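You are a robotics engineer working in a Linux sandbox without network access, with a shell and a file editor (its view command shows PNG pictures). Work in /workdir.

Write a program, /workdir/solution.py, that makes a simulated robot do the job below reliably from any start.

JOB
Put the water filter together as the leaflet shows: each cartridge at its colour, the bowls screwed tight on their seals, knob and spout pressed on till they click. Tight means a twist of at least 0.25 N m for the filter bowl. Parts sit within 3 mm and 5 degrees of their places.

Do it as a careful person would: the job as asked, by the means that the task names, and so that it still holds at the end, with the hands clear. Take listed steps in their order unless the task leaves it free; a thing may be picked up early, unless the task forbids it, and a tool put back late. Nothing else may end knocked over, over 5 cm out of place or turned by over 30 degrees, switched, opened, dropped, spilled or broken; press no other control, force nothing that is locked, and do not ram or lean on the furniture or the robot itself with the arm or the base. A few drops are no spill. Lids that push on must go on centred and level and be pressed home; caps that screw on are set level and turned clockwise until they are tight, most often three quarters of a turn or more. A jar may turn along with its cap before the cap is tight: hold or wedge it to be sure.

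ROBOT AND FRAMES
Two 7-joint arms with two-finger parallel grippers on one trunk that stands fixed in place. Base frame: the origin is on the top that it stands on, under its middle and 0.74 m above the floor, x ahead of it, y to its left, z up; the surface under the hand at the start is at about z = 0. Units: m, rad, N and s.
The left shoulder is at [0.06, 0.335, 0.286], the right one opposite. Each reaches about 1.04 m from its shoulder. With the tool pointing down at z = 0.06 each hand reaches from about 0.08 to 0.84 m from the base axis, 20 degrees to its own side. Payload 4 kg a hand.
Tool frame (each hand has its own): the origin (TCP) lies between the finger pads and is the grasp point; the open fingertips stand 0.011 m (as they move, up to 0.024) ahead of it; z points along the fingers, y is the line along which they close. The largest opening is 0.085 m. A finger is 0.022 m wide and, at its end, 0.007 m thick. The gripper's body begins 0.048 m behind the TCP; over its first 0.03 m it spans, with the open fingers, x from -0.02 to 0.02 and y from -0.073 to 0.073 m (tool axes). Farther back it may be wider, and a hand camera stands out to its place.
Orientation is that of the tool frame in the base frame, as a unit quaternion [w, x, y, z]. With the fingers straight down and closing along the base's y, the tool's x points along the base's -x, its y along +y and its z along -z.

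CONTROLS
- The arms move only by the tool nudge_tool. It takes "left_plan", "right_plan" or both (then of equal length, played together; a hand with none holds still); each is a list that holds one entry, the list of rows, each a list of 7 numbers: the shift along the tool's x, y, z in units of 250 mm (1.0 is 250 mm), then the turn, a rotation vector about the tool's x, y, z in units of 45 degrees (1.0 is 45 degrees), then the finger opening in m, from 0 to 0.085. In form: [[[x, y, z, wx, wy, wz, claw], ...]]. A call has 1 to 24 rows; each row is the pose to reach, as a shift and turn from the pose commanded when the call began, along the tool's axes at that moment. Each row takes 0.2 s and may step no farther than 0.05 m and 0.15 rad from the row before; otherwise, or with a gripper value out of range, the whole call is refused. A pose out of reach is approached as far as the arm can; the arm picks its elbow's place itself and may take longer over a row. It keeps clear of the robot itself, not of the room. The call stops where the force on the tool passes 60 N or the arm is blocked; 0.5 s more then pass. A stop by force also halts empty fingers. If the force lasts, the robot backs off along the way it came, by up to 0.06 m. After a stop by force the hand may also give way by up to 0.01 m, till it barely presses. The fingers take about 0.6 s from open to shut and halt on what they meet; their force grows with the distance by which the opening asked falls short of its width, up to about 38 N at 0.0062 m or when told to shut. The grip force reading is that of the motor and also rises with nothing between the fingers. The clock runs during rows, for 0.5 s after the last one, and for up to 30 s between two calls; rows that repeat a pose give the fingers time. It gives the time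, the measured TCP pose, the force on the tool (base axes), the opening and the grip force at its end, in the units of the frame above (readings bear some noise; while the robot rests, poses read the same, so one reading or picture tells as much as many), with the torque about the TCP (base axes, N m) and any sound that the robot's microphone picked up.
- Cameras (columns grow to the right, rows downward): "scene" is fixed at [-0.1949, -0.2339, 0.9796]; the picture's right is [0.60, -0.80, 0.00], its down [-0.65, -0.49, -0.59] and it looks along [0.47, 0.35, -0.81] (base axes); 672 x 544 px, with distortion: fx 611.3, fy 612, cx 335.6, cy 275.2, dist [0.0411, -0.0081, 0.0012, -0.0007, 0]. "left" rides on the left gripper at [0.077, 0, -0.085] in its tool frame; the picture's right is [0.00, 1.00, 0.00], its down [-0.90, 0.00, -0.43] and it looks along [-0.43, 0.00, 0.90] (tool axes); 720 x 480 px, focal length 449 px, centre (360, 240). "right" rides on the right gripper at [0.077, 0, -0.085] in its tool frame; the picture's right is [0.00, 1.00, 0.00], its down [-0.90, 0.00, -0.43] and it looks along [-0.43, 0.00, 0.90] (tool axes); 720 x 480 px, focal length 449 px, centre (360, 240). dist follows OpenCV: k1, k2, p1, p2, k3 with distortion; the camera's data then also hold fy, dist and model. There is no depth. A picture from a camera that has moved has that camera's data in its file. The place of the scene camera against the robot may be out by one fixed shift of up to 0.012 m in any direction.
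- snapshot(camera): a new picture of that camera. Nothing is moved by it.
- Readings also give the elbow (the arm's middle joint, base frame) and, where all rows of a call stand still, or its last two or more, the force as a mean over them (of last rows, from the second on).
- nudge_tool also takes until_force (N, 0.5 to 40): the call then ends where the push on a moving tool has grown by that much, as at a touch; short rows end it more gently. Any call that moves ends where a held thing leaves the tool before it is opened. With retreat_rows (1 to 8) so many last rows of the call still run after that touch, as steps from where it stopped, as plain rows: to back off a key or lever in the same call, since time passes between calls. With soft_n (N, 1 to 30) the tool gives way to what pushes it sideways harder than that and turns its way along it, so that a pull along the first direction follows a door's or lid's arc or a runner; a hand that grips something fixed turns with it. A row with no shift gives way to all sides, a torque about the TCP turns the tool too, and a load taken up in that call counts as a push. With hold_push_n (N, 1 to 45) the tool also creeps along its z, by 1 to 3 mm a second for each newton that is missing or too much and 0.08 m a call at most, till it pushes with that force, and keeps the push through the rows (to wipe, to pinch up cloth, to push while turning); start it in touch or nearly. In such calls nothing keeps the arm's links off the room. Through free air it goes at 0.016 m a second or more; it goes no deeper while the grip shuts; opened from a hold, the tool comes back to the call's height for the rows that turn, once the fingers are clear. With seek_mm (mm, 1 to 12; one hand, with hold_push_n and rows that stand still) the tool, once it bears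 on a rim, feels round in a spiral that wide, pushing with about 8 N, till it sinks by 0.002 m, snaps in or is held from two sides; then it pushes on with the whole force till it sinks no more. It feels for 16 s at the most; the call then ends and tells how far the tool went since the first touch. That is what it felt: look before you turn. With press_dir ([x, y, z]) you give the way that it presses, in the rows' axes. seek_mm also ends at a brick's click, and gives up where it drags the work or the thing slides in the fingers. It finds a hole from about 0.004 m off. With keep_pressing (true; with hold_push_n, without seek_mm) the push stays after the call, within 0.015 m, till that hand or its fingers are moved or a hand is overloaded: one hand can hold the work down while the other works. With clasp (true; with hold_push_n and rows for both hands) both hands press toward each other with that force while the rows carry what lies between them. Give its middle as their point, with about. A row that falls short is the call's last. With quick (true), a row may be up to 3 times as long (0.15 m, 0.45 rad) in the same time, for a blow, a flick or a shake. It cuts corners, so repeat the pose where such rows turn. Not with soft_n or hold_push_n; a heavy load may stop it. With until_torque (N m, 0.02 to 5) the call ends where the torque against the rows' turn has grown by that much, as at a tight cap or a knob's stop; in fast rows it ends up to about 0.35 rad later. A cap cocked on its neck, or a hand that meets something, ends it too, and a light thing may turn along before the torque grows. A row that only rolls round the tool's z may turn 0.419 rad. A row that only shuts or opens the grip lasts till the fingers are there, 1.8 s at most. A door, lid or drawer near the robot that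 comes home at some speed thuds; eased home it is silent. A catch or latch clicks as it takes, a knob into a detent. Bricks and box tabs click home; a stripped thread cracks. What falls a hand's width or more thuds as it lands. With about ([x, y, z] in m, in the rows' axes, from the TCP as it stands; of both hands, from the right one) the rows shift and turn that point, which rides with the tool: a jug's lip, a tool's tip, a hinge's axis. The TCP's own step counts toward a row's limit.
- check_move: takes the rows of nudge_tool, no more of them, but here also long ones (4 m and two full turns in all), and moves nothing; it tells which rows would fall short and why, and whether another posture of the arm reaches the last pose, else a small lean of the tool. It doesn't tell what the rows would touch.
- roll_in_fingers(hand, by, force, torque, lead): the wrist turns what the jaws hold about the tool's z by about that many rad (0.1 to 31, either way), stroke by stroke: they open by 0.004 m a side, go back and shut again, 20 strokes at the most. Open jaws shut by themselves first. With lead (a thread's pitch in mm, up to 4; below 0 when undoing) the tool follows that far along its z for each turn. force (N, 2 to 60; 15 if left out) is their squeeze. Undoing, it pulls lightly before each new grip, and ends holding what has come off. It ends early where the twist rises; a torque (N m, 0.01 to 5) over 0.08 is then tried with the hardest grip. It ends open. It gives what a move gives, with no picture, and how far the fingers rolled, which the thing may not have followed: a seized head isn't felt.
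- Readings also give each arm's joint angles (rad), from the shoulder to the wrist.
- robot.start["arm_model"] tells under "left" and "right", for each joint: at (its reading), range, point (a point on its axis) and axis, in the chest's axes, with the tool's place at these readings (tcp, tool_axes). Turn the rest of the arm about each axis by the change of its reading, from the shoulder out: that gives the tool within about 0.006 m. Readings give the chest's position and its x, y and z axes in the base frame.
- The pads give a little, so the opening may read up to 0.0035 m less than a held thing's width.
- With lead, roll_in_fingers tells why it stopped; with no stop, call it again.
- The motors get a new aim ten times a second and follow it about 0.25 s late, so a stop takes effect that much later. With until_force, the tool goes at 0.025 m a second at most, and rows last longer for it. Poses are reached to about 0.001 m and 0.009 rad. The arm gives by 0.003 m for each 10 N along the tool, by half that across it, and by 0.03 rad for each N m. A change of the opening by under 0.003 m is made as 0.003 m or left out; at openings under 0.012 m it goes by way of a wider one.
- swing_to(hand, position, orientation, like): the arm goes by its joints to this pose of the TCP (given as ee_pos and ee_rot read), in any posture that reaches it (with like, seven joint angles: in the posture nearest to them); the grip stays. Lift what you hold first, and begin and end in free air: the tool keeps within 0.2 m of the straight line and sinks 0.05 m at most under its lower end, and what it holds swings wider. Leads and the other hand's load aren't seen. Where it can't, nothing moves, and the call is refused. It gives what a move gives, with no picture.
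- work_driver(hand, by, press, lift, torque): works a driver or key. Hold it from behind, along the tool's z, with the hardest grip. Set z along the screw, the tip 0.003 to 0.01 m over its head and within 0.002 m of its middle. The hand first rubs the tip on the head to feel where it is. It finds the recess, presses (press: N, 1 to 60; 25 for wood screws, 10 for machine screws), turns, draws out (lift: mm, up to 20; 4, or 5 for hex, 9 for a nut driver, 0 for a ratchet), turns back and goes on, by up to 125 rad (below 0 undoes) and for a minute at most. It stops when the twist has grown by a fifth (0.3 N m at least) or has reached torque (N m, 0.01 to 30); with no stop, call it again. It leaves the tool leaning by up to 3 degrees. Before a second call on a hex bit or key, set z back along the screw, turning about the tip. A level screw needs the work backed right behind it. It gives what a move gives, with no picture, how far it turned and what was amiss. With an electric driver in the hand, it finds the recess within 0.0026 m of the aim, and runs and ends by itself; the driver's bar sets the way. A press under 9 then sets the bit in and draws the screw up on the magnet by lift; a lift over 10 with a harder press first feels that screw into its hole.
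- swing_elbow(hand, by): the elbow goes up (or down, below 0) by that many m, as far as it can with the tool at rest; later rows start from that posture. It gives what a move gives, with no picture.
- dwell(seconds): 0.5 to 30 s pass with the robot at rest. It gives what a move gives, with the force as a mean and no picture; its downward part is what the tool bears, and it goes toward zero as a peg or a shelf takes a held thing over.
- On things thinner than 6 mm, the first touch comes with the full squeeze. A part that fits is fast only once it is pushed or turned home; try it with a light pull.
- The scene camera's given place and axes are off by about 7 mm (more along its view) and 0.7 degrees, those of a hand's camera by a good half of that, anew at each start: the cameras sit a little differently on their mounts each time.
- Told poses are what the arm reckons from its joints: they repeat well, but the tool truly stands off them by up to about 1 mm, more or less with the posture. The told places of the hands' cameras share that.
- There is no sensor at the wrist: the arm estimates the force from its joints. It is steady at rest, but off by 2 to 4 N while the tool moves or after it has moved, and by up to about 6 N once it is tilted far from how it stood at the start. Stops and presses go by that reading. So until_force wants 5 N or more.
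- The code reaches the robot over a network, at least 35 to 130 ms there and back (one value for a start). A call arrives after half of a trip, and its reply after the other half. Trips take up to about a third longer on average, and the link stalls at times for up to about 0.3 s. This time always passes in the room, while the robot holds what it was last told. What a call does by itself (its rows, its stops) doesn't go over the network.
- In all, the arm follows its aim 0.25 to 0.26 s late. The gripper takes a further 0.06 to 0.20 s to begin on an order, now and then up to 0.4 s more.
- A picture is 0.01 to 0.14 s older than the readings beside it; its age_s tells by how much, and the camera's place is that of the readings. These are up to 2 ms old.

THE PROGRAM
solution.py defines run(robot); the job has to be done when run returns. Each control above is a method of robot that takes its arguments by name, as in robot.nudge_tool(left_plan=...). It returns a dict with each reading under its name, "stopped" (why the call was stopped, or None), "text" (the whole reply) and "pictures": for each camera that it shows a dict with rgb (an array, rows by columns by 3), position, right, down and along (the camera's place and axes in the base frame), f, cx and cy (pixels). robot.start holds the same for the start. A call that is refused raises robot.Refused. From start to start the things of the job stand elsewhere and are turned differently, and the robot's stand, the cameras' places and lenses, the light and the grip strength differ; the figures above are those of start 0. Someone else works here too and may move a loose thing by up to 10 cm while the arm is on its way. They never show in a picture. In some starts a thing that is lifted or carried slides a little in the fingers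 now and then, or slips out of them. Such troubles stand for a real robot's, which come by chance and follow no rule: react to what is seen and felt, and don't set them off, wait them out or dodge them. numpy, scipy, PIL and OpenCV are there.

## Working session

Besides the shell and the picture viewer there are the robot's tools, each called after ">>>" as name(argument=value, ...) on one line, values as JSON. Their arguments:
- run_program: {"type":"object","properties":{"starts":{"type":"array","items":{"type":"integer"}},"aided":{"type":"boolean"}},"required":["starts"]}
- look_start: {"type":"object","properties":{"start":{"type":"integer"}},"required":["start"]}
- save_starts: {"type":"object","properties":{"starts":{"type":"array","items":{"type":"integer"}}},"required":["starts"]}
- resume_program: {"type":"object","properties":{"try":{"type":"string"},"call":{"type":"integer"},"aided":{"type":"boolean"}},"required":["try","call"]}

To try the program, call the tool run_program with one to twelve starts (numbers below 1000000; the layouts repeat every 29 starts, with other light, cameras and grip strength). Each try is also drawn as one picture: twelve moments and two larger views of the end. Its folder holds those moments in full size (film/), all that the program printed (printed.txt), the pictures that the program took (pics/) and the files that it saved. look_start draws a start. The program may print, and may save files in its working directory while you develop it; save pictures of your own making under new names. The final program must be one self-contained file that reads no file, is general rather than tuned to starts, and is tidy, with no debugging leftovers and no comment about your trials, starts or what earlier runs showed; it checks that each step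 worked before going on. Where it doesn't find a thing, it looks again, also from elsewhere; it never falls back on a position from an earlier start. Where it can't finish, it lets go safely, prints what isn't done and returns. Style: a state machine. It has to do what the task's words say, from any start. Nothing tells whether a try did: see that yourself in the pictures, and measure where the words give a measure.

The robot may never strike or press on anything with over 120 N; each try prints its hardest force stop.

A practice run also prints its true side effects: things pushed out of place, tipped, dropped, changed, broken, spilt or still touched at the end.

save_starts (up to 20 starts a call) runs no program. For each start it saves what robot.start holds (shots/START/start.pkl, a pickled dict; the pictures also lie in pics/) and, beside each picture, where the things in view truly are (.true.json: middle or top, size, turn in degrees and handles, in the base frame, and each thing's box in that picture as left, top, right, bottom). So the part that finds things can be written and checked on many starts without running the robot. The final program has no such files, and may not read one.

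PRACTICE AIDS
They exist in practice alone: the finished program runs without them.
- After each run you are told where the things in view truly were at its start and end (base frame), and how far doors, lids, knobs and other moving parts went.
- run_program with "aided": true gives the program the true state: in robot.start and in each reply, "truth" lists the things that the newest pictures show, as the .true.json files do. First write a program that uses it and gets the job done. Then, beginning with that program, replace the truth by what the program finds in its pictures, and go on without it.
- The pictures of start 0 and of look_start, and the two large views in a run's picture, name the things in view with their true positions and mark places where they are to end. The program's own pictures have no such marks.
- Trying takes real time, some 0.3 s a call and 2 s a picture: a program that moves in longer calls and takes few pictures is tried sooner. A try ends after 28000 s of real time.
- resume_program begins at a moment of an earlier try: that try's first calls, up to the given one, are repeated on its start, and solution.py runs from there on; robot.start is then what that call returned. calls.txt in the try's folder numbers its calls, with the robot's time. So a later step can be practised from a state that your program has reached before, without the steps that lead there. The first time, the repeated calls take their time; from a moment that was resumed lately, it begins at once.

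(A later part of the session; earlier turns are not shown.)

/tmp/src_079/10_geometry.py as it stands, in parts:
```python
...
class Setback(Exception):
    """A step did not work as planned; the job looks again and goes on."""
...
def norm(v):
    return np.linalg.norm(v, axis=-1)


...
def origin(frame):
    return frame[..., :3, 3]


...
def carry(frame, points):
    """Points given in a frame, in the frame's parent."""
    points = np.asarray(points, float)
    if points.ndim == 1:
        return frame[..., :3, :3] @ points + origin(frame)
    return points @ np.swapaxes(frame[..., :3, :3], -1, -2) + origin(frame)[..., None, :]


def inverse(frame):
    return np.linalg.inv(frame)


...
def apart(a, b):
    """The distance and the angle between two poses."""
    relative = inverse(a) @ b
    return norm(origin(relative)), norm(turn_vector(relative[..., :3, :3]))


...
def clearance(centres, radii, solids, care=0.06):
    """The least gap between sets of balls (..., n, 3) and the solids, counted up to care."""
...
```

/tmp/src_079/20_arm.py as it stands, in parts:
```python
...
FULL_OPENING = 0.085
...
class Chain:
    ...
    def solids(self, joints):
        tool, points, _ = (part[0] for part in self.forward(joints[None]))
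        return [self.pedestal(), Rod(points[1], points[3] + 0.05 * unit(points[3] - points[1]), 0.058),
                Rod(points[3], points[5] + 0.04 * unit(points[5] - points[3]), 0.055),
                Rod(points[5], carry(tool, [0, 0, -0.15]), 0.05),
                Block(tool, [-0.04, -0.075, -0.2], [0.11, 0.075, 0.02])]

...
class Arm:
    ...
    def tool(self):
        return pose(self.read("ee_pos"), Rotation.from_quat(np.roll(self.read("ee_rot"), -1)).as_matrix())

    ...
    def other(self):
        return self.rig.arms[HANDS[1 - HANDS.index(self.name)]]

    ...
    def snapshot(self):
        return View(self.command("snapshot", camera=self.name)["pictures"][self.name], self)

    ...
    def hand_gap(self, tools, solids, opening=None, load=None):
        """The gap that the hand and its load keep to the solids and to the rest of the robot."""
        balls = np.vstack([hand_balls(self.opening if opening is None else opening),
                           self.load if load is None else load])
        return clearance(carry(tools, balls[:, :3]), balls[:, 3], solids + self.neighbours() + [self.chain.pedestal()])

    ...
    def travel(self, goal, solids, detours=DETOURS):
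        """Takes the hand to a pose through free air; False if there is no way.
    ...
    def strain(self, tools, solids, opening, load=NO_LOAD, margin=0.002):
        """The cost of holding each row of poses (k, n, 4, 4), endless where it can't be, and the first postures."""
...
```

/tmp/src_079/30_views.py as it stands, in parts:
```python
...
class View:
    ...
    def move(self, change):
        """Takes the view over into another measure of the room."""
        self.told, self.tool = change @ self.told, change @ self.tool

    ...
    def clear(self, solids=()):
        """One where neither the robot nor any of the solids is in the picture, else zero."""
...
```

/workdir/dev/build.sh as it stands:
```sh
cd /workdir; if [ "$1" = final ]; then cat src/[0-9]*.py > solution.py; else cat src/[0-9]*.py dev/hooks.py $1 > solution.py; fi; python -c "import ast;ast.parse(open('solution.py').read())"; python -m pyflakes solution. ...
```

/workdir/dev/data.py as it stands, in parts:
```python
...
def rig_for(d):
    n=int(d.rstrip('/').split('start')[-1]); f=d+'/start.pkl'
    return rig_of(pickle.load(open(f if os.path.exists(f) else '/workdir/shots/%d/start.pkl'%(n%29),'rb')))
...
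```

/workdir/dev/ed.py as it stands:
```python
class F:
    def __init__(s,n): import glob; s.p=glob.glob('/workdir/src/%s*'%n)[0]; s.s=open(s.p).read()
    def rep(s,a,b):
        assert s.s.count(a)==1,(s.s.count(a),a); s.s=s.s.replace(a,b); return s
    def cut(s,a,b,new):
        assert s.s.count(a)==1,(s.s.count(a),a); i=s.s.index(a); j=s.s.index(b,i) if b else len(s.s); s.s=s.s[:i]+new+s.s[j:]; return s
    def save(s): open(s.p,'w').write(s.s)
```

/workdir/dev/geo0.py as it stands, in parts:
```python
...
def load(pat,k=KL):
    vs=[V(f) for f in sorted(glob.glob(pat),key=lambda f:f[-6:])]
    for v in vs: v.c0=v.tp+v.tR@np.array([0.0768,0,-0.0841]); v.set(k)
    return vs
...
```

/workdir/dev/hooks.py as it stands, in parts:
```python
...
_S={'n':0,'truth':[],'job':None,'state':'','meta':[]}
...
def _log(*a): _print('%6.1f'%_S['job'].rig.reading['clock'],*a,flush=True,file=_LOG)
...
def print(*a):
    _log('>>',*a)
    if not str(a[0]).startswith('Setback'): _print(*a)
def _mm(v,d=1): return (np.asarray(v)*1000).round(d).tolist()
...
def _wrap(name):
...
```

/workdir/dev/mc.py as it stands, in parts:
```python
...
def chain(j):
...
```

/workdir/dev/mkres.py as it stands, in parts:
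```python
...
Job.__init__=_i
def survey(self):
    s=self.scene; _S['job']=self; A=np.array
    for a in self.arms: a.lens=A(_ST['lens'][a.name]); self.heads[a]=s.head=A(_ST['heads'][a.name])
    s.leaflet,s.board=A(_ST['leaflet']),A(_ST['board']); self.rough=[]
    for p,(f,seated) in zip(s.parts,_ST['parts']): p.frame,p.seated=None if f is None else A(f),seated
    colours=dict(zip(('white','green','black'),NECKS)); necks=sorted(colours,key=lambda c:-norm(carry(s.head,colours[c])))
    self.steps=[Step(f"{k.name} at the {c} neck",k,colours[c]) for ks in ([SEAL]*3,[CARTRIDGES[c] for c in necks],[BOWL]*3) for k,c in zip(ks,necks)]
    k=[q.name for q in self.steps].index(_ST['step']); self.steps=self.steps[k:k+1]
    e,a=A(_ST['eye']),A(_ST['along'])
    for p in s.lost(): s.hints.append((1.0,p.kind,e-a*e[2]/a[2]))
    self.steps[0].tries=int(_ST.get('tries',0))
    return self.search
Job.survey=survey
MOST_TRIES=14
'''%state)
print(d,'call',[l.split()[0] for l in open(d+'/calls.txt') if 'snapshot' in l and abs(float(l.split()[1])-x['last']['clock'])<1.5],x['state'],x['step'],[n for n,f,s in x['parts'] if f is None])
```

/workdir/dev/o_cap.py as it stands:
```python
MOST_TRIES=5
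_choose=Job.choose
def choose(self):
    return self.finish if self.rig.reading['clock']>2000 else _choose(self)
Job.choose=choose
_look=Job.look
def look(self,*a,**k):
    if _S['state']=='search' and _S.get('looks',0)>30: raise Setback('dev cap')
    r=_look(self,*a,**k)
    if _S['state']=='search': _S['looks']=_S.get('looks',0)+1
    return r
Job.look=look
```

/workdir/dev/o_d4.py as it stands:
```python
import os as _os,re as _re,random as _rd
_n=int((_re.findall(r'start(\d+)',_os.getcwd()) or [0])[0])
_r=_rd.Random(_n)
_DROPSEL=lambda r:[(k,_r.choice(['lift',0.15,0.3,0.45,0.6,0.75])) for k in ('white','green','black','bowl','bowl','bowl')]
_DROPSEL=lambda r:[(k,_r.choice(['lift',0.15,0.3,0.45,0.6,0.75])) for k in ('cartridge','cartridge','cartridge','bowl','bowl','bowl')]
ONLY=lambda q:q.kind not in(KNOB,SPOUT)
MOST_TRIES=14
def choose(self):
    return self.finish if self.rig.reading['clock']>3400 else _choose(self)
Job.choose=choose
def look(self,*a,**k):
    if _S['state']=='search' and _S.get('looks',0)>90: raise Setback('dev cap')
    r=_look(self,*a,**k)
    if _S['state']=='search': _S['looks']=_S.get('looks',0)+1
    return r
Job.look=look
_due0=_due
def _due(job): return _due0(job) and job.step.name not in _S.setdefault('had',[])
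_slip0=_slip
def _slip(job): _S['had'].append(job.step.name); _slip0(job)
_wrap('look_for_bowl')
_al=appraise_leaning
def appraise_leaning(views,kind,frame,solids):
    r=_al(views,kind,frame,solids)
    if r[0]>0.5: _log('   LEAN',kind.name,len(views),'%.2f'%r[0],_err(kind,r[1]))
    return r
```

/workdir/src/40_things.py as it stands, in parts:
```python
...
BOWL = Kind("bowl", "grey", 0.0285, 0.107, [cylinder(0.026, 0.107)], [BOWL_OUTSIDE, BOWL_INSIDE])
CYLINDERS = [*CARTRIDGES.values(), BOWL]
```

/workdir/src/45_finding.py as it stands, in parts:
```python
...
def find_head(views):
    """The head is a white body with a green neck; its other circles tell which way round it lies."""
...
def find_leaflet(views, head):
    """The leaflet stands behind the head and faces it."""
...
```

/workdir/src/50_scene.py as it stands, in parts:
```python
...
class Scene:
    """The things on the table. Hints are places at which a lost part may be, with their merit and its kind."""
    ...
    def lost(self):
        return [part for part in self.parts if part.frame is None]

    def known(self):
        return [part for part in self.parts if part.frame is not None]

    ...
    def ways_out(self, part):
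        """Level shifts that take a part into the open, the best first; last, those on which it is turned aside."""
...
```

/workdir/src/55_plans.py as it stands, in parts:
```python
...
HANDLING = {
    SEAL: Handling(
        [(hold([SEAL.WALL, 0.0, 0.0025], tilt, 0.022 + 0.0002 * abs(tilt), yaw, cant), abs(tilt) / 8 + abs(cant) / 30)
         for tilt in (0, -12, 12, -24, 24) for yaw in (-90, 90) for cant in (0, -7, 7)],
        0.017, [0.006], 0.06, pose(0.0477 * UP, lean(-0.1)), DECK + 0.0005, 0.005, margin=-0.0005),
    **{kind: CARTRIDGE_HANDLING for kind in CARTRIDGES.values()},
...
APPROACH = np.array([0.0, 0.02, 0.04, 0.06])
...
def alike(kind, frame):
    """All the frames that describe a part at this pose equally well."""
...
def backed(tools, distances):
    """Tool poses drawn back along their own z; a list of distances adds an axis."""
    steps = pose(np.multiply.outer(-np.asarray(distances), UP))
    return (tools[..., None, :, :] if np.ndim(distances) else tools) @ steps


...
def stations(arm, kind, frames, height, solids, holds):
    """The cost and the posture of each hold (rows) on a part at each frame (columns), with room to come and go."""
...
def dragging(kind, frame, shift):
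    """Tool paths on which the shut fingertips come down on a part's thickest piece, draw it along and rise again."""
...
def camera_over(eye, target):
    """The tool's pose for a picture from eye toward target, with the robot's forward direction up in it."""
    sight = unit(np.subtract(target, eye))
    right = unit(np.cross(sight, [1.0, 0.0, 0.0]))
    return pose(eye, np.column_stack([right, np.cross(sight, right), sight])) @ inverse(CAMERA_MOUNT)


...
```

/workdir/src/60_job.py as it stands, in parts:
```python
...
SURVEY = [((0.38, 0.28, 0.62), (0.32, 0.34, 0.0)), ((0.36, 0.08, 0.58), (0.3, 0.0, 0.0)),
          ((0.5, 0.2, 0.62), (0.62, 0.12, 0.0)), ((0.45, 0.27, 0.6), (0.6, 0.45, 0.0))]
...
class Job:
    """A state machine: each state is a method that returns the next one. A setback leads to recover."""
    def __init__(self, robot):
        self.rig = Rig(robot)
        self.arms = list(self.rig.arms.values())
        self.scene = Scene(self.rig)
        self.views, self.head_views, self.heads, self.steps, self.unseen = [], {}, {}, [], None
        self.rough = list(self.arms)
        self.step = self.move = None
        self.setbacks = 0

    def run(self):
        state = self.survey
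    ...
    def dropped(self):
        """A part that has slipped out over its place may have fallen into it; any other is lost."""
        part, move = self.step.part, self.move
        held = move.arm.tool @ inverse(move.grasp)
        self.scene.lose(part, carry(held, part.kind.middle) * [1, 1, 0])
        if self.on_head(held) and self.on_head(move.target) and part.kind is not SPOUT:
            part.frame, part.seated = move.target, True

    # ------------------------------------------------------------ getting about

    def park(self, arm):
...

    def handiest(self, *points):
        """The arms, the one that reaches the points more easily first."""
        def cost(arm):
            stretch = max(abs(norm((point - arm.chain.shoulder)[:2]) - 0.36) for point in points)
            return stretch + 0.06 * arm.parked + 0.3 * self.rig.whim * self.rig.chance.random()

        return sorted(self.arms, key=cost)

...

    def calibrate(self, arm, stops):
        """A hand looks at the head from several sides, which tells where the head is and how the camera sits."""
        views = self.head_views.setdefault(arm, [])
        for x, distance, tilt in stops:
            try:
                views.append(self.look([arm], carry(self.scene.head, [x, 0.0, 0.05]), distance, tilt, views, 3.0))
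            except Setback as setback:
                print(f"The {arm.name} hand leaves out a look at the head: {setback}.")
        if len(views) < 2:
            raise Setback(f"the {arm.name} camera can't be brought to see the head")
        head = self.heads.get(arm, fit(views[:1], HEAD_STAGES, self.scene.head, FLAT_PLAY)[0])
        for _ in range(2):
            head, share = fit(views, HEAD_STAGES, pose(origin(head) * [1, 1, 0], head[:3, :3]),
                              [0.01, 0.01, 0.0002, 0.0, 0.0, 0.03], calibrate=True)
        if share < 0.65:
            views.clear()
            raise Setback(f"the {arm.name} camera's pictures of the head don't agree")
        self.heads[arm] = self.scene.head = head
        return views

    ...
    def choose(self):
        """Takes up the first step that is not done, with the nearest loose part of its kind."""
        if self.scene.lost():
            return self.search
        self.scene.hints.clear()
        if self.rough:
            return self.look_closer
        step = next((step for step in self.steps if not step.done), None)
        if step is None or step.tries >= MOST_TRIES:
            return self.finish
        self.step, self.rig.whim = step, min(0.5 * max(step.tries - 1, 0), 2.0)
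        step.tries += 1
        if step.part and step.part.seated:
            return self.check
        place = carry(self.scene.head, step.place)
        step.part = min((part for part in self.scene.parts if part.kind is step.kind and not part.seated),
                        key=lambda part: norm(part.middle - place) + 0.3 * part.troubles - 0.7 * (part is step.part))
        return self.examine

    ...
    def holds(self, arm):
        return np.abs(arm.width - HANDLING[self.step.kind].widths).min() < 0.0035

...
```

```bash
cd /workdir/dev; grep -n "def travel" -B2 -A48 ../src/20_arm.py; grep -n "parked" ../src/20_arm.py
```

```text
349-                                     orientation=turning.tolist(), like=joints.tolist()), tool, 0.02)
350-
351:    def travel(self, goal, solids, detours=DETOURS):
352-        """Takes the hand to a pose through free air; False if there is no way.
353-
354-        Along a path of the tool the arm drifts from its upright posture; where it would go too far, it swings instead.
355-        If the robot refuses a swing, one with a wider detour is tried.
356-        """
357-        things, solids = solids, solids + self.other.chain.solids(self.other.joints)
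358-        routes = list(itertools.islice(self.routes(self.tool, self.joints, goal, solids), 2))
359-        upright, room = (item[0] for item in self.chain.solve(goal[None]))
360-        for strict in (True, False):
361-            for path, posture in routes:
362-                drifted = abs(posture[2]) > 0.7 or abs(posture[4] - upright[4]) > 1.3
363-                cramped = self.chain.room(posture) < min(room, 0.3) - 0.08
364-                if not (strict and (drifted or cramped)) and self.passable(path):
365-                    self.parked = False
366-                    self.arrive(self.play(path), goal, 0.04)
367-                    self.glide(goal)
368-                    return True
369-            if strict and (way := self.swing_way(self.tool, self.joints, goal, solids, detours)):
370-                self.parked = False
371-                self.glide(way[0])
372-                try:
373-                    for posture in way[1]:
374-                        self.swing(posture)
375-                except Refusal:
376-                    return self.travel(goal, things, detours[3:])
377-                self.glide(way[2])
378-                self.glide(goal)
379-                return True
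380-        return False
381-
382-    def strain(self, tools, solids, opening, load=NO_LOAD, margin=0.002):
383-        """The cost of holding each row of poses (k, n, 4, 4), endless where it can't be, and the first postures."""
384-        cost, postures = np.full(len(tools), np.inf), np.zeros((len(tools), 7))
385-        wrists = norm(origin(tools) - WRIST_BACK * axis(tools) - self.chain.shoulder)
386-        able = np.flatnonzero(((wrists > 0.24) & (wrists < 0.74)).all(axis=1))
387-        gap = self.hand_gap(tools[able], solids, opening, load).min(axis=1)
388-        able, gap = able[gap > margin], gap[gap > margin]
389-        if len(able):
390-            joints, room = self.chain.solve(tools[able, 0])
391-            rest, short = self.chain.follow(joints, tools[able])
392-            room = np.minimum(room, np.where(short.max(axis=1) < 0.002, self.chain.room(rest).min(axis=1), -1.0))
393-            links = self.link_gap(rest, solids).min(axis=1)
394-            price = 3 * ramp(gap, 0.016, 0.0) + 2 * ramp(room, 0.35, 0.0) + ramp(links, 0.04, 0.0)
395-            price += self.rig.whim * self.rig.chance.random(len(able))
396-            cost[able], postures[able] = np.where((room > 0.045) & (links > 0.008), price, np.inf), joints
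397-        return cost, postures
398-
399-
148:        self.parked = False
261:        """The mast, and the room that the other arm takes when it is parked."""
263:        return MAST + (other.chain.solids(other.joints) if other.parked else [other.chain.column()])
365:                    self.parked = False
370:                self.parked = False
```

```bash
cd /workdir/dev; python - <<'E'
from ed import F
f=F('60')
f.cut('''    def survey(self):''','''    def calibrate(''','''    def survey(self):
        """Pictures from high up, until they show the head and the leaflet."""
        scene = self.scene
        scene.head = scene.leaflet = None
        for views in self.overview(self.views):
            if (head := find_head(views)) is not None:
                scene.head, scene.leaflet = head, find_leaflet(views, head)
                if scene.leaflet is not None:
                    return self.take_stock
        raise Setback("the head and the leaflet were not both found")

    def follow_leaflet(self):
        """A heavy part that falls against the leaflet pushes it aside."""
        self.fallen = False
        for views in self.overview([]):
            leaflet = find_leaflet(views, self.scene.head)
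            if leaflet is not None and apart(leaflet, self.scene.leaflet)[0] < 0.07:
                self.scene.leaflet = leaflet
                break
        return self.search

''')
f.rep('''    def handiest(self, *points):''','''    def overview(self, views):
        """Adds pictures from high up to a list, and yields it after each from the third on."""
        arms = sorted(self.arms, key=lambda arm: -abs(arm.tool[1, 3]))
        for (number, stop), arm in itertools.product(enumerate(SURVEY), arms):
            side, arm.opening = [1, np.sign(arm.chain.shoulder[1]), 1], FULL_OPENING
            if number:
                arm.other.travel(camera_over(*(np.array(SURVEY[0]) * side * [1, -1, 1])), self.scene.solids())
            if arm.travel(camera_over(*(np.array(stop) * side)), self.scene.solids()):
                views.append(arm.snapshot())
            if number and views:
                yield views

    def handiest(self, *points):''')
f.rep('''        self.setbacks = 0

    def run''','''        self.setbacks, self.fallen = 0, False

    def run''')
f.rep('''            part.frame, part.seated = move.target, True

''','''            part.frame, part.seated = move.target, True
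        self.fallen = part.kind in CYLINDERS

''')
f.rep('''        if self.scene.lost():
            return self.search
        self.scene.hints.clear()''','''        if self.scene.lost():
            return self.follow_leaflet if self.fallen else self.search
        self.scene.hints.clear()''')
f.save()
E
grep -n "FULL_OPENING" ../src/20_arm.py; cat mkres.py; grep -n "" ../runs/086_start568/calls.txt | sed -n '880,900p' | cut -c1-140; wc -l ../runs/086_start568/calls.txt
```

```text
3:FULL_OPENING = 0.085
145:        self.opening = FULL_OPENING
199:        self.opening = float(np.clip(opening, 0.0, FULL_OPENING))
# python mkres.py RUN INDEX [only]: a dev override that takes up the state of a logged try at its picture INDEX
import sys,pickle,glob,os,numpy as np
d=glob.glob('/workdir/runs/'+sys.argv[1]+'*')[0]; i=int(sys.argv[2]); M=pickle.load(open(d+'/meta.pkl','rb')); x=M[i]
files=sorted([f for f in glob.glob(d+'/pics/*.png') if not os.path.basename(f).startswith('000_')],key=lambda f:int(os.path.basename(f).split('_')[0]))
L=lambda a: None if a is None else np.asarray(a).tolist()
lens={m['hand']:L(m['lens']) for m in M[:i+1]}
st=pickle.load(open(d+'/start.pkl','rb'))
state=dict(heads={k:L(v) for k,v in x['heads'].items()},lens=lens,leaflet=L(x['leaflet']),board=L(x['board']),parts=[(L(f),s) for n,f,s in x['parts']],step=x['step'],hand=x['hand'],
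  eye=L(x['pic']['position']),along=L(x['pic']['along']),model=st['arm_model'],tries=(sys.argv[3:] or [0])[0])
open('o_res.py','w').write('''_ST=%r
_init=Job.__init__
def _i(self,robot):
    if 'arm_model' not in robot.start: robot.start['arm_model']=_ST['model']
    _init(self,robot)
Job.__init__=_i
def survey(self):
    s=self.scene; _S['job']=self; A=np.array
    for a in self.arms: a.lens=A(_ST['lens'][a.name]); self.heads[a]=s.head=A(_ST['heads'][a.name])
    s.leaflet,s.board=A(_ST['leaflet']),A(_ST['board']); self.rough=[]
    for p,(f,seated) in zip(s.parts,_ST['parts']): p.frame,p.seated=None if f is None else A(f),seated
    colours=dict(zip(('white','green','black'),NECKS)); necks=sorted(colours,key=lambda c:-norm(carry(s.head,colours[c])))
    self.steps=[Step(f"{k.name} at the {c} neck",k,colours[c]) for ks in ([SEAL]*3,[CARTRIDGES[c] for c in necks],[BOWL]*3) for k,c in zip(ks,necks)]
    k=[q.name for q in self.steps].index(_ST['step']); self.steps=self.steps[k:k+1]
    e,a=A(_ST['eye']),A(_ST['along'])
    for p in s.lost(): s.hints.append((1.0,p.kind,e-a*e[2]/a[2]))
    self.steps[0].tries=int(_ST.get('tries',0))
    return self.search
Job.survey=survey
MOST_TRIES=14
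'''%state)
print(d,'call',[l.split()[0] for l in open(d+'/calls.txt') if 'snapshot' in l and abs(float(l.split()[1])-x['last']['clock'])<1.5],x['state'],x['step'],[n for n,f,s in x['parts'] if f is None])
880:880 1587.1 s snapshot
881:881 1590.2 s swing_to
882:882 1592.8 s swing_to
883:883 1595.5 s swing_to
884:884 1598.2 s swing_to
884 ../runs/086_start568/calls.txt
```

```bash
cd /workdir/dev; python mkres.py 086_start568 146; cat > o_fall.py <<'E'
_sv=Job.survey
def survey(self):
    _sv(self); self.fallen=True; return self.choose
Job.survey=survey
E
cat > o_lf.py <<'E'
_fl=Job.follow_leaflet
def follow_leaflet(self):
    a=self.scene.leaflet; _S['state']='follow_leaflet'; n=len(_S['meta']); r=_fl(self); b=self.scene.leaflet
    t=[t for x in _S['meta'][n:] for t in x['truth'] if 'leaflet' in t['name']]
    _log('follow_leaflet pics',len(_S['meta'])-n,'same' if a is b else 'moved %s'%_mm(origin(inverse(a)@b),0),'err',t and _mm(carry(inverse(b),t[-1]['centre'])[:2],0)); return r
Job.follow_leaflet=follow_leaflet
for _n_ in ('judge_seal','shove','look_for_bowl'): _wrap(_n_)
E
cd ..; sh dev/build.sh "dev/o_cap.py dev/o_res.py dev/o_fall.py dev/o_lf.py"
```

```text
/workdir/runs/086_start568 call ['788'] search bowl at the green neck ['bowl']
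```

>>> resume_program(try="086_start568", call=787, aided=true)

```text
start 568: the program ran to its end; ended at 1701 s after 97 calls; force stops 0; side effects: wf bowl1 was dropped, not set down; wf core2 was dropped, not set down; wf bowl0 was dropped, not set down; picture: runs/088_start568/film.png
truly, at the start (base frame, m): rubber seal middle [0.231, 0.233, 0.023], turned -89.0 degrees; white cartridge middle [0.284, 0.334, 0.052], turned 51.0 degrees; rubber seal middle [0.233, 0.153, 0.023], turned -89.0 degrees; green cartridge middle [0.423, 0.355, 0.052], turned 46.0 degrees; rubber seal middle [0.234, 0.073, 0.023], turned -89.0 degrees; black cartridge middle [0.13, 0.208, 0.052], turned -69.0 degrees; filter bowl middle [0.217, -0.292, 0.028], turned 117.0 degrees; filter bowl middle [0.51, -0.301, 0.028], turned 22.0 degrees; filter bowl middle [0.366, -0.388, 0.028], turned -6.0 degrees; spout middle [0.236, -0.031, 0.086], turned 1.0 degrees; tap knob middle [0.18, -0.083, 0.013], turned 156.0 degrees; leaflet middle [0.538, 0.022, 0.133], turned -98.0 degrees; parts board middle [0.233, 0.121, 0.016], turned -89.0 degrees
truly, at the end (base frame, m): rubber seal middle [0.344, 0.002, 0.037], turned -100.0 degrees; white cartridge middle [0.345, 0.178, 0.086], turned 118.0 degrees; rubber seal middle [0.344, 0.177, 0.037], turned -133.0 degrees; green cartridge middle [0.344, 0.09, 0.086], turned 16.0 degrees; rubber seal middle [0.345, 0.089, 0.037], turned -138.0 degrees; black cartridge middle [0.345, 0.002, 0.086], turned 40.0 degrees; filter bowl middle [0.345, 0.178, 0.093], turned -23.0 degrees; filter bowl middle [0.434, 0.02, 0.029], turned -13.0 degrees; filter bowl middle [0.345, 0.09, 0.093], turned -150.0 degrees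; spout middle [0.237, -0.031, 0.086], turned 1.0 degrees; tap knob middle [0.18, -0.083, 0.013], turned 156.0 degrees
The water filter is put together.
setbacks 4
```

```bash
cd /workdir; grep -v "swing\|refit\|TOUCH" runs/088_start568/log.txt | cut -c1-160 | head -90
```

```text
/workdir/runs/088_start568
1452.4 follow_leaflet pics 3 moved [-7.0, 41.0, 1.0] err [1.0, -0.0]
1452.4 search  #3
1469.0    lost []
1469.0 examine [bowl at the green neck] #5
1479.8    measure 2 0.73 
1479.8    err [-0.9, 1.0, -0.5] tilt 90/91 yawerr 179
1479.8 plan  #7
1479.8 drag  #7
1479.8 >> Setback in drag: no hand can get at the bowl.
1479.8 recover  #7
1486.8 examine [bowl at the green neck] #7
1493.4    measure 2 0.71 
1493.4    err [-0.8, 0.8, -0.5] tilt 90/91 yawerr 179
1493.4 plan  #9
1493.4 drag  #9
1493.4 >> Setback in drag: no hand can get at the bowl.
1493.4 recover  #9
1500.2 examine [bowl at the green neck] #9
1516.7    measure 2 0.75 
1516.7    err [-0.3, -1.4, -0.5] tilt 90/91 yawerr 179
1516.7 plan  #11
1516.7 drag  #11
1516.7 >> Setback in drag: no hand can get at the bowl.
1516.7 recover  #11
1523.5 examine [bowl at the green neck] #11
1529.4    measure 2 0.71 
1529.4    err [0.8, -1.0, -0.5] tilt 90/91 yawerr 179
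1529.4 plan  #13
1529.4 drag  #13
1529.4 >> Setback in drag: no hand can get at the bowl.
1529.4 recover  #13
1535.8 examine [bowl at the green neck] #13
1551.1    measure 2 0.85 
1551.1    err [-0.6, 1.4, 0.5] tilt 90/90 yawerr -0
1551.1 plan  #15
1551.1    right hold [0.0, 0.0, 85.0] tilt 50 on head cpu 0.3
1551.1 pick  #15
1557.7    offset [1.8, 1.2, -0.0] err [1.2, 2.5, 0.5] tilt 90/90 yawerr -0
1563.3    feel short 0.6 z 28.0
1565.8    width 0.0564 37.5
1565.8 bring  #16
1572.8 lower  #16
1572.8    hand ['r'] expected err [-1.4, 0.8, -1.1] tilt 0/0 fitted err [-2.1, 0.8, 0.1] tilt 0/0
1583.3    feel short 10.4 z 131.7
1586.3 check  #17
1586.3 screw [bowl at the green neck] #17
1590.9    feel short 1.4 z 137.6
1642.9   roll 12.008 None z 132.3 
1683.9   roll 6.929 the twist at the wrist rose to the torque asked for z 129.8 
1690.8    feel short 7.4 z 170.8
1691.6 finish  #17
1701.0 >> The water filter is put together.
```

```bash
cd /workdir/dev; cat > dg1.py <<'E'
from pr1 import *
d=glob.glob('/workdir/runs/088_start568')[0]; M=pickle.load(open(d+'/meta.pkl','rb')); x=M[8]
r=rig_for('/workdir/runs/086_start568'); r.reading={**r.reading,**x['last']}
s=Scene(r); s.head=x['heads']['right']; s.leaflet=x['leaflet']; s.board=x['board']
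for p,(n,f,seated) in zip(s.parts,x['parts']): p.frame,p.seated=f,seated
part=min(s.known(),key=lambda p:norm(p.middle-[0.434,0.02,0.029])); so=s.solids(part)
W=s.ways_out(part); print(len(W),(W[:12]*1000).round().tolist())
for shift in W[:6]:
    for arm in r.arms.values():
        paths,costs=dragging(part.kind,part.frame,shift)
        g=arm.hand_gap(paths,so,0.0).min(axis=1); c=arm.strain(paths,so,0.0)[0]
        print((shift*1000).round(),arm.name,'best gap %.1f'%(1000*g.max()),'n',(g>0.002).sum(),'finite',np.isfinite(c).sum())
for arm in r.arms.values():
    h=HANDLING[BOWL]; src=alike(BOWL,part.frame); tools=src@h.holds[:,None]
    g=arm.hand_gap(backed(tools,APPROACH).reshape(-1,4,4,4),so,h.opening).min(axis=1)
    print(arm.name,'hold gaps',np.sort(g)[::-1][:5].round(4),'finite',np.isfinite(stations(arm,BOWL,src,0.05,so,h.holds)[0]).sum())
balls=part.kind.balls(); print([ (i,round(float(clearance(carry(part.frame,balls[:,:3]),balls[:,3],[q],care=0.1)),3)) for i,q in enumerate(so) if clearance(carry(part.frame,balls[:,:3]),balls[:,3],[q],care=0.1)<0.04])
E
python dg1.py; sed -n 1,40p ../src/20_arm.py
```

```text
0 []
left hold gaps [-0.0012 -0.0012 -0.0014 -0.0014 -0.0031] finite 0
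right hold gaps [-0.0012 -0.0012 -0.0014 -0.0014 -0.0031] finite 0
[(0, -0.0), (2, 0.004), (12, 0.031), (14, 0.013), (51, 0.039), (52, 0.028), (53, 0.025), (54, 0.026), (55, 0.033), (62, 0.036)]
# ---------------------------------------------------------------- the arms

FULL_OPENING = 0.085
NO_LOAD = np.zeros((0, 4))
LINK_RADII = np.array([0.055] * 4 + [0.064] + [0.055] * 5)
WRIST_BACK = 0.3095
DETOURS = (0.0, 0.0, 0.15, 0.3, 0.3, 0.5, 0.5)
CAMERA_MOUNT = pose([0.0768, 0.0, -0.0845], lean(-math.asin(0.43)) @ spin(np.pi / 2))
MAST = [Rod([0, 0, 0], [0, 0, 0.05], 0.052), Block(pose(), [-0.12, -0.03, 0.0], [0.06, 0.03, 0.125]),
        Rod([0.0, 0, 0.11], [-0.15, 0, 0.7], 0.024), Block(pose(), [-0.19, -0.08, 0.68], [-0.03, 0.08, 0.93])]


def fingertip(opening):
    """How far the fingertips stand ahead of the TCP."""
    side = max(opening / 2 - 0.0049, 0.0)
    return min(math.sqrt(0.0571 ** 2 - side ** 2) - 0.032, 0.024)


def hand_balls(opening):
    """Balls (x, y, z, radius) that fill the hand and the wrist; those of the fingertips come first."""
    tip, half = fingertip(opening), opening / 2
    pairs = [(x, half + 0.0035, tip - back, 0.0037) for x in (-0.008, 0.008) for back in (0.0037, 0.014)]
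    pairs += [(x, half + 0.007, tip - 0.027, 0.007) for x in (-0.005, 0.005)]
    pairs += [(0.0, half + 0.013, tip - 0.045, 0.016), (0.0, 0.033 + opening / 4, -0.062, 0.021),
              (0.0, 0.018, -0.069, 0.021), (0.0, 0.04, -0.095, 0.024), (0.052, 0.022, -0.17, 0.03)]
    balls = [(x, sign * y, z, r) for x, y, z, r in pairs for sign in (-1, 1)]
    balls += [(0.085, 0.0, -0.1, 0.028), (0.0, 0.0, -0.115, 0.042)]
    balls += [(0.0, 0.0, -back, 0.048) for back in (0.155, 0.205, 0.255, WRIST_BACK)]
    return np.array(balls)


class Chain:
    """The kinematics of one arm, for many postures at once."""

    def __init__(self, model, chest):
        self.rest = np.array(model["at"])
        self.low, self.high = np.array(model["range"]).T
        self.points = carry(chest, model["point"])
        self.axes = unit(np.array(model["axis"]) @ chest[:3, :3].T)
        self.tool = chest @ pose(model["tcp"], np.array(model["tool_axes"]).T)
```

```bash
cd /workdir/dev; python - <<'E'
from ed import F
F('50').rep("useful = (rub < 0.012) &","useful = (rub < 0.024) &").save()
E
python dg1.py; cat > o_fall.py <<'E'
_sv=Job.survey
def survey(self):
    _sv(self); self.fallen=True
    for p in self.scene.known():
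        if p.kind is BOWL and not p.seated: p.troubles=100
    return self.choose
Job.survey=survey
E
cd ..; sh dev/build.sh "dev/o_cap.py dev/o_res.py dev/o_fall.py dev/o_lf.py"
```

```text
1 [[-62.0, -232.0, 0.0]]
[ -62. -232.    0.] left best gap 20.1 n 43 finite 34
[ -62. -232.    0.] right best gap 20.1 n 43 finite 37
left hold gaps [-0.0012 -0.0012 -0.0014 -0.0014 -0.0031] finite 0
right hold gaps [-0.0012 -0.0012 -0.0014 -0.0014 -0.0031] finite 0
[(0, -0.0), (2, 0.004), (12, 0.031), (14, 0.013), (51, 0.039), (52, 0.028), (53, 0.025), (54, 0.026), (55, 0.033), (62, 0.036)]
```

```bash
cd /workdir/dev; python - <<'E'
from ed import F
F('50').rep("for length in (0.04, 0.08, 0.16, 0.24)])","for length in (0.04, 0.08, 0.16, 0.24, 0.3)])").save()
E
python dg1.py; cd ..; sh dev/build.sh "dev/o_cap.py dev/o_res.py dev/o_fall.py dev/o_lf.py"; awk 'length>120' src/*.py
```

```text
2 [[0.0, 300.0, 0.0], [-62.0, -232.0, 0.0]]
[  0. 300.   0.] left best gap 17.3 n 37 finite 27
[  0. 300.   0.] right best gap 17.3 n 37 finite 2
[ -62. -232.    0.] left best gap 20.1 n 43 finite 34
[ -62. -232.    0.] right best gap 20.1 n 43 finite 37
left hold gaps [-0.0012 -0.0012 -0.0014 -0.0014 -0.0031] finite 0
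right hold gaps [-0.0012 -0.0012 -0.0014 -0.0014 -0.0031] finite 0
[(0, -0.0), (2, 0.004), (12, 0.031), (14, 0.013), (51, 0.039), (52, 0.028), (53, 0.025), (54, 0.026), (55, 0.033), (62, 0.036)]
```

>>> resume_program(try="086_start568", call=787, aided=true)

```text
start 568: the program ran to its end; ended at 1722 s after 106 calls; force stops 0; side effects: wf bowl1 was dropped, not set down; wf core2 was dropped, not set down; wf bowl0 was dropped, not set down; picture: runs/089_start568/film.png
truly, at the start (base frame, m): rubber seal middle [0.231, 0.233, 0.023], turned -89.0 degrees; white cartridge middle [0.284, 0.334, 0.052], turned 51.0 degrees; rubber seal middle [0.233, 0.153, 0.023], turned -89.0 degrees; green cartridge middle [0.423, 0.355, 0.052], turned 46.0 degrees; rubber seal middle [0.234, 0.073, 0.023], turned -89.0 degrees; black cartridge middle [0.13, 0.208, 0.052], turned -69.0 degrees; filter bowl middle [0.217, -0.292, 0.028], turned 117.0 degrees; filter bowl middle [0.51, -0.301, 0.028], turned 22.0 degrees; filter bowl middle [0.366, -0.388, 0.028], turned -6.0 degrees; spout middle [0.236, -0.031, 0.086], turned 1.0 degrees; tap knob middle [0.18, -0.083, 0.013], turned 156.0 degrees; leaflet middle [0.538, 0.022, 0.133], turned -98.0 degrees; parts board middle [0.233, 0.121, 0.016], turned -89.0 degrees
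truly, at the end (base frame, m): rubber seal middle [0.344, 0.002, 0.037], turned -100.0 degrees; white cartridge middle [0.345, 0.178, 0.086], turned 118.0 degrees; rubber seal middle [0.344, 0.177, 0.037], turned -133.0 degrees; green cartridge middle [0.344, 0.09, 0.086], turned 16.0 degrees; rubber seal middle [0.345, 0.089, 0.037], turned -137.0 degrees; black cartridge middle [0.345, 0.002, 0.086], turned 40.0 degrees; filter bowl middle [0.345, 0.178, 0.093], turned -23.0 degrees; filter bowl middle [0.345, 0.09, 0.093], turned -139.0 degrees; filter bowl middle [0.366, -0.388, 0.028], turned -6.0 degrees; spout middle [0.237, -0.031, 0.086], turned 1.0 degrees; tap knob middle [0.18, -0.083, 0.013], turned 156.0 degrees
The water filter is put together.
setbacks 0
```

```bash
cd /workdir; grep -v "swing\|refit\|TOUCH" runs/089_start568/log.txt | cut -c1-120 | head -24; grep -v "_wrap('look_for_bowl')" dev/o_d4.py > dev/o_d5.py; sh dev/build.sh "dev/o_cap.py dev/o_drop.py dev/o_d5.py dev/o_lf.py"
```

```text
/workdir/runs/089_start568
1453.1 follow_leaflet pics 3 moved [-7.0, 41.0, 1.0] err [1.0, -1.0]
1453.1 search  #3
1468.9    lost []
1468.9 examine [bowl at the green neck] #5
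1479.7    measure 2 0.79 
1479.7    err [-0.6, 0.5, 1.0] tilt 92/91 yawerr 180
1479.7 plan  #7
1479.7 drag  #7
1496.9    feel short 13.9 z 84.1
1512.2 examine [bowl at the green neck] #7
1528.2    LOSE bowl err [88.5, 142.5, -63.0] tilt 92/0
1528.2 search  #8
1533.2    lost []
1533.2 examine [bowl at the green neck] #10
1542.1    measure 2 0.74 
1542.1    err [0.2, -1.3, 0.5] tilt 90/90 yawerr 1
1542.1 plan  #12
1542.1 drag  #12
1558.4    feel short 11.1 z 79.8
1571.2 examine [bowl at the green neck] #12
1573.8    LOSE bowl err [-13.7, -0.3, -0.5] tilt 90/91 yawerr -1
1577.1    measure 2 0.87 
1577.1    err [0.4, -1.4, -0.5] tilt 90/91 yawerr 1
```

>>> run_program(starts=[578,579,580,581,582,583,584,585], aided=true)

```text
start 578: the program ran to its end; ended at 2018 s after 1167 calls; force stops 0; side effects: wf bowl2 on the floor; wf bowl2 was dropped, not set down; wf core2 was dropped, not set down; wf bowl0 was dropped, not set down; wf bowl1 was dropped, not set down; picture: runs/090_start578/film.png
truly, at the start (base frame, m): rubber seal middle [0.265, 0.232, 0.023], turned -106.0 degrees; white cartridge middle [0.479, 0.305, 0.052], turned -46.0 degrees; rubber seal middle [0.242, 0.155, 0.023], turned -106.0 degrees; green cartridge middle [0.482, 0.405, 0.052], turned 15.0 degrees; rubber seal middle [0.22, 0.079, 0.023], turned -106.0 degrees; black cartridge middle [0.306, 0.327, 0.052], turned -35.0 degrees; filter bowl middle [0.311, -0.169, 0.054], turned -116.0 degrees; filter bowl middle [0.537, -0.18, 0.028], turned 126.0 degrees; filter bowl middle [0.367, -0.314, 0.028], turned 167.0 degrees; spout middle [0.191, -0.022, 0.086], turned -16.0 degrees; tap knob middle [0.208, -0.111, 0.013], turned 39.0 degrees; leaflet middle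 [0.633, 0.153, 0.133], turned -91.0 degrees; parts board middle [0.233, 0.125, 0.016], turned -106.0 degrees
truly, at the end (base frame, m): rubber seal middle [0.394, 0.228, 0.037], turned -92.0 degrees; white cartridge middle [0.395, 0.228, 0.086], turned 36.0 degrees; rubber seal middle [0.395, 0.139, 0.037], turned -109.0 degrees; green cartridge middle [0.395, 0.14, 0.086], turned -141.0 degrees; rubber seal middle [0.394, 0.052, 0.037], turned -103.0 degrees; black cartridge middle [0.394, 0.052, 0.086], turned 78.0 degrees; filter bowl middle [0.395, 0.228, 0.093], turned -179.0 degrees; filter bowl middle [0.395, 0.14, 0.093], turned -43.0 degrees; filter bowl middle [0.346, -0.639, -0.711], turned 83.0 degrees; spout middle [0.191, -0.022, 0.086], turned -16.0 degrees; tap knob middle [0.208, -0.111, 0.013], turned 39.0 degrees
Not done: bowl at the black neck, finding the bowl.
setbacks 9

start 579: the program ran to its end; ended at 1667 s after 853 calls; force stops 0; side effects: wf bowl1 was dropped, not set down; wf bowl0 was dropped, not set down; wf core1 was dropped, not set down; wf core2 was dropped, not set down; picture: runs/090_start579/film.png
truly, at the start (base frame, m): rubber seal middle [0.186, 0.251, 0.023], turned -76.0 degrees; white cartridge middle [0.384, 0.346, 0.052], turned 29.0 degrees; rubber seal middle [0.206, 0.173, 0.023], turned -76.0 degrees; green cartridge middle [0.316, 0.389, 0.052], turned -99.0 degrees; rubber seal middle [0.226, 0.096, 0.023], turned -76.0 degrees; black cartridge middle [0.342, 0.478, 0.052], turned -32.0 degrees; filter bowl middle [0.324, -0.188, 0.028], turned -59.0 degrees; filter bowl middle [0.507, -0.124, 0.028], turned 71.0 degrees; filter bowl middle [0.384, -0.33, 0.028],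 turned -157.0 degrees; spout middle [0.252, -0.005, 0.086], turned 14.0 degrees; tap knob middle [0.296, -0.079, 0.013], turned -3.0 degrees; leaflet middle [0.651, 0.166, 0.133], turned -94.0 degrees; parts board middle [0.214, 0.142, 0.016], turned -76.0 degrees
truly, at the end (base frame, m): 
The water filter is put together.
setbacks 11

start 580: the program ran to its end; ended at 1792 s after 998 calls; force stops 0; side effects: wf bowl0 on the floor; picture: runs/090_start580/film.png
truly, at the start (base frame, m): rubber seal middle [0.244, 0.319, 0.023], turned -87.0 degrees; white cartridge middle [0.452, 0.507, 0.052], turned -85.0 degrees; rubber seal middle [0.248, 0.24, 0.023], turned -87.0 degrees; green cartridge middle [0.326, 0.573, 0.052], turned 80.0 degrees; rubber seal middle [0.252, 0.16, 0.023], turned -87.0 degrees; black cartridge middle [0.177, 0.42, 0.052], turned -42.0 degrees; filter bowl middle [0.193, -0.097, 0.028], turned -83.0 degrees; filter bowl middle [0.413, -0.061, 0.028], turned 94.0 degrees; filter bowl middle [0.447, -0.258, 0.028], turned 146.0 degrees; spout middle [0.257, 0.055, 0.086], turned 3.0 degrees; tap knob middle [0.12, 0.05, 0.013], turned 103.0 degrees; leaflet middle [0.627, 0.27, 0.133], turned -97.0 degrees; parts board middle [0.249, 0.208, 0.016], turned -87.0 degrees
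truly, at the end (base frame, m): 
Not done: bowl at the green neck, bowl at the black neck, finding the bowl.
setbacks 8

start 581: the program ran to its end; ended at 1722 s after 958 calls; force stops 0; side effects: none; picture: runs/090_start581/film.png
truly, at the start (base frame, m): rubber seal middle [0.261, 0.2, 0.023], turned -100.0 degrees; white cartridge middle [0.448, 0.344, 0.052], turned 166.0 degrees; rubber seal middle [0.247, 0.121, 0.023], turned -100.0 degrees; green cartridge middle [0.421, 0.448, 0.052], turned -64.0 degrees; rubber seal middle [0.234, 0.042, 0.023], turned -100.0 degrees; black cartridge middle [0.338, 0.38, 0.052], turned -111.0 degrees; filter bowl middle [0.242, -0.243, 0.028], turned -123.0 degrees; filter bowl middle [0.529, -0.096, 0.028], turned -104.0 degrees; filter bowl middle [0.424, -0.234, 0.028], turned -99.0 degrees; spout middle [0.216, -0.061, 0.086], turned -10.0 degrees; tap knob middle [0.119, -0.104, 0.013], turned -70.0 degrees; leaflet middle [0.637, 0.226, 0.133], turned -98.0 degrees; parts board middle [0.242, 0.09, 0.016], turned -100.0 degrees
truly, at the end (base frame, m): 
Not done: bowl at the green neck, bowl at the black neck, finding the bowl, finding the bowl.
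setbacks 6

start 582: the program ran to its end; ended at 1683 s after 927 calls; force stops 0; side effects: none; picture: runs/090_start582/film.png
truly, at the start (base frame, m): rubber seal middle [0.237, 0.281, 0.023], turned -99.0 degrees; white cartridge middle [0.369, 0.466, 0.052], turned -106.0 degrees; rubber seal middle [0.224, 0.202, 0.023], turned -99.0 degrees; green cartridge middle [0.449, 0.367, 0.052], turned -94.0 degrees; rubber seal middle [0.212, 0.123, 0.023], turned -99.0 degrees; black cartridge middle [0.283, 0.43, 0.052], turned -21.0 degrees; filter bowl middle [0.271, -0.188, 0.028], turned -39.0 degrees; filter bowl middle [0.538, -0.117, 0.028], turned 99.0 degrees; filter bowl middle [0.438, -0.242, 0.028], turned -37.0 degrees; spout middle [0.196, 0.02, 0.086], turned -9.0 degrees; leaflet middle [0.648, 0.191, 0.133], turned -83.0 degrees; parts board middle [0.219, 0.17, 0.016], turned -99.0 degrees
truly, at the end (base frame, m): rubber seal middle [0.395, 0.277, 0.037], turned -34.0 degrees; white cartridge middle [0.395, 0.279, 0.086], turned -151.0 degrees; rubber seal middle [0.394, 0.191, 0.037], turned -102.0 degrees; green cartridge middle [0.395, 0.19, 0.086], turned 52.0 degrees; filter bowl middle [0.395, 0.278, 0.093], turned -3.0 degrees; filter bowl middle [0.767, -0.389, 0.054], turned 160.0 degrees; filter bowl middle [0.438, -0.242, 0.028], turned -37.0 degrees; spout middle [0.195, 0.02, 0.086], turned -9.0 degrees; tap knob middle [0.205, -0.09, 0.013], turned -5.0 degrees
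Not done: bowl at the green neck, bowl at the black neck, finding the bowl, finding the bowl.
setbacks 6

start 583: the program ran to its end; ended at 1167 s after 631 calls; force stops 0; side effects: none; picture: runs/090_start583/film.png
truly, at the start (base frame, m): rubber seal middle [0.292, 0.28, 0.023], turned -94.0 degrees; white cartridge middle [0.496, 0.353, 0.052], turned 177.0 degrees; rubber seal middle [0.286, 0.201, 0.023], turned -94.0 degrees; green cartridge middle [0.418, 0.454, 0.052], turned -77.0 degrees; rubber seal middle [0.28, 0.121, 0.023], turned -94.0 degrees; black cartridge middle [0.269, 0.413, 0.052], turned -76.0 degrees; filter bowl middle [0.153, 0.013, 0.028], turned 107.0 degrees; filter bowl middle [0.339, -0.086, 0.054], turned -117.0 degrees; filter bowl middle [0.253, -0.19, 0.028], turned -80.0 degrees; spout middle [0.272, 0.017, 0.086], turned -4.0 degrees; tap knob middle [0.191, 0.088, 0.013], turned 166.0 degrees; leaflet middle [0.654, 0.239, 0.133], turned -87.0 degrees; parts board middle [0.284, 0.169, 0.016], turned -94.0 degrees
truly, at the end (base frame, m): rubber seal middle [0.395, 0.277, 0.037], turned 132.0 degrees; white cartridge middle [0.441, 0.305, 0.086], turned 169.0 degrees; rubber seal middle [0.395, 0.19, 0.037], turned -121.0 degrees; green cartridge middle [0.418, 0.454, 0.052], turned -77.0 degrees; rubber seal middle [0.396, 0.101, 0.037], turned -138.0 degrees; black cartridge middle [0.269, 0.413, 0.052], turned -76.0 degrees; filter bowl middle [0.153, 0.013, 0.028], turned 107.0 degrees; filter bowl middle [0.339, -0.086, 0.054], turned -117.0 degrees; filter bowl middle [0.253, -0.19, 0.028], turned -80.0 degrees; spout middle [0.273, 0.018, 0.086], turned -4.0 degrees; tap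 knob middle [0.191, 0.088, 0.013], turned 166.0 degrees
Not done: white cartridge at the white neck, green cartridge at the green neck, black cartridge at the black neck, bowl at the white neck, bowl at the green neck, bowl at the black neck, finding the white cartridge.
setbacks 1

start 584: the program ran to its end; ended at 1422 s after 800 calls; force stops 0; side effects: wf core2 on the floor; picture: runs/090_start584/film.png
truly, at the start (base frame, m): rubber seal middle [0.255, 0.221, 0.023], turned -87.0 degrees; white cartridge middle [0.52, 0.372, 0.052], turned 16.0 degrees; rubber seal middle [0.26, 0.141, 0.023], turned -87.0 degrees; green cartridge middle [0.303, 0.307, 0.052], turned 174.0 degrees; rubber seal middle [0.264, 0.061, 0.023], turned -87.0 degrees; black cartridge middle [0.26, 0.366, 0.052], turned 123.0 degrees; filter bowl middle [0.12, -0.209, 0.028], turned 136.0 degrees; filter bowl middle [0.407, -0.248, 0.028], turned -108.0 degrees; filter bowl middle [0.461, -0.369, 0.028], turned 42.0 degrees; spout middle [0.27, -0.043, 0.086], turned 3.0 degrees; tap knob middle [0.307, -0.206, 0.013], turned 106.0 degrees; leaflet middle [0.603, 0.069, 0.133], turned -97.0 degrees; parts board middle [0.262, 0.109, 0.016], turned -87.0 degrees
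truly, at the end (base frame, m): 
Not done: black cartridge at the black neck, bowl at the white neck, bowl at the green neck, bowl at the black neck, finding the black cartridge.
setbacks 3

start 585: the program ran to its end; ended at 1487 s after 792 calls; force stops 0; side effects: wf bowl2 was dropped, not set down; wf bowl0 was dropped, not set down; wf core2 was dropped, not set down; wf bowl1 was dropped, not set down; picture: runs/090_start585/film.png
truly, at the start (base frame, m): rubber seal middle [0.271, 0.286, 0.023], turned -95.0 degrees; white cartridge middle [0.505, 0.273, 0.052], turned 111.0 degrees; rubber seal middle [0.264, 0.207, 0.023], turned -95.0 degrees; green cartridge middle [0.37, 0.518, 0.052], turned -95.0 degrees; rubber seal middle [0.257, 0.127, 0.023], turned -95.0 degrees; black cartridge middle [0.352, 0.343, 0.052], turned -20.0 degrees; filter bowl middle [0.167, -0.168, 0.028], turned 8.0 degrees; filter bowl middle [0.485, -0.14, 0.028], turned -33.0 degrees; filter bowl middle [0.341, -0.212, 0.028], turned -72.0 degrees; spout middle [0.248, 0.023, 0.086], turned -5.0 degrees; tap knob middle [0.282, -0.074, 0.013], turned -175.0 degrees; parts board middle [0.261, 0.175, 0.016], turned -95.0 degrees; leaflet middle [0.665, 0.073, 0.133], turned -88.0 degrees
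truly, at the end (base frame, m): 
The water filter is put together.
setbacks 7
```

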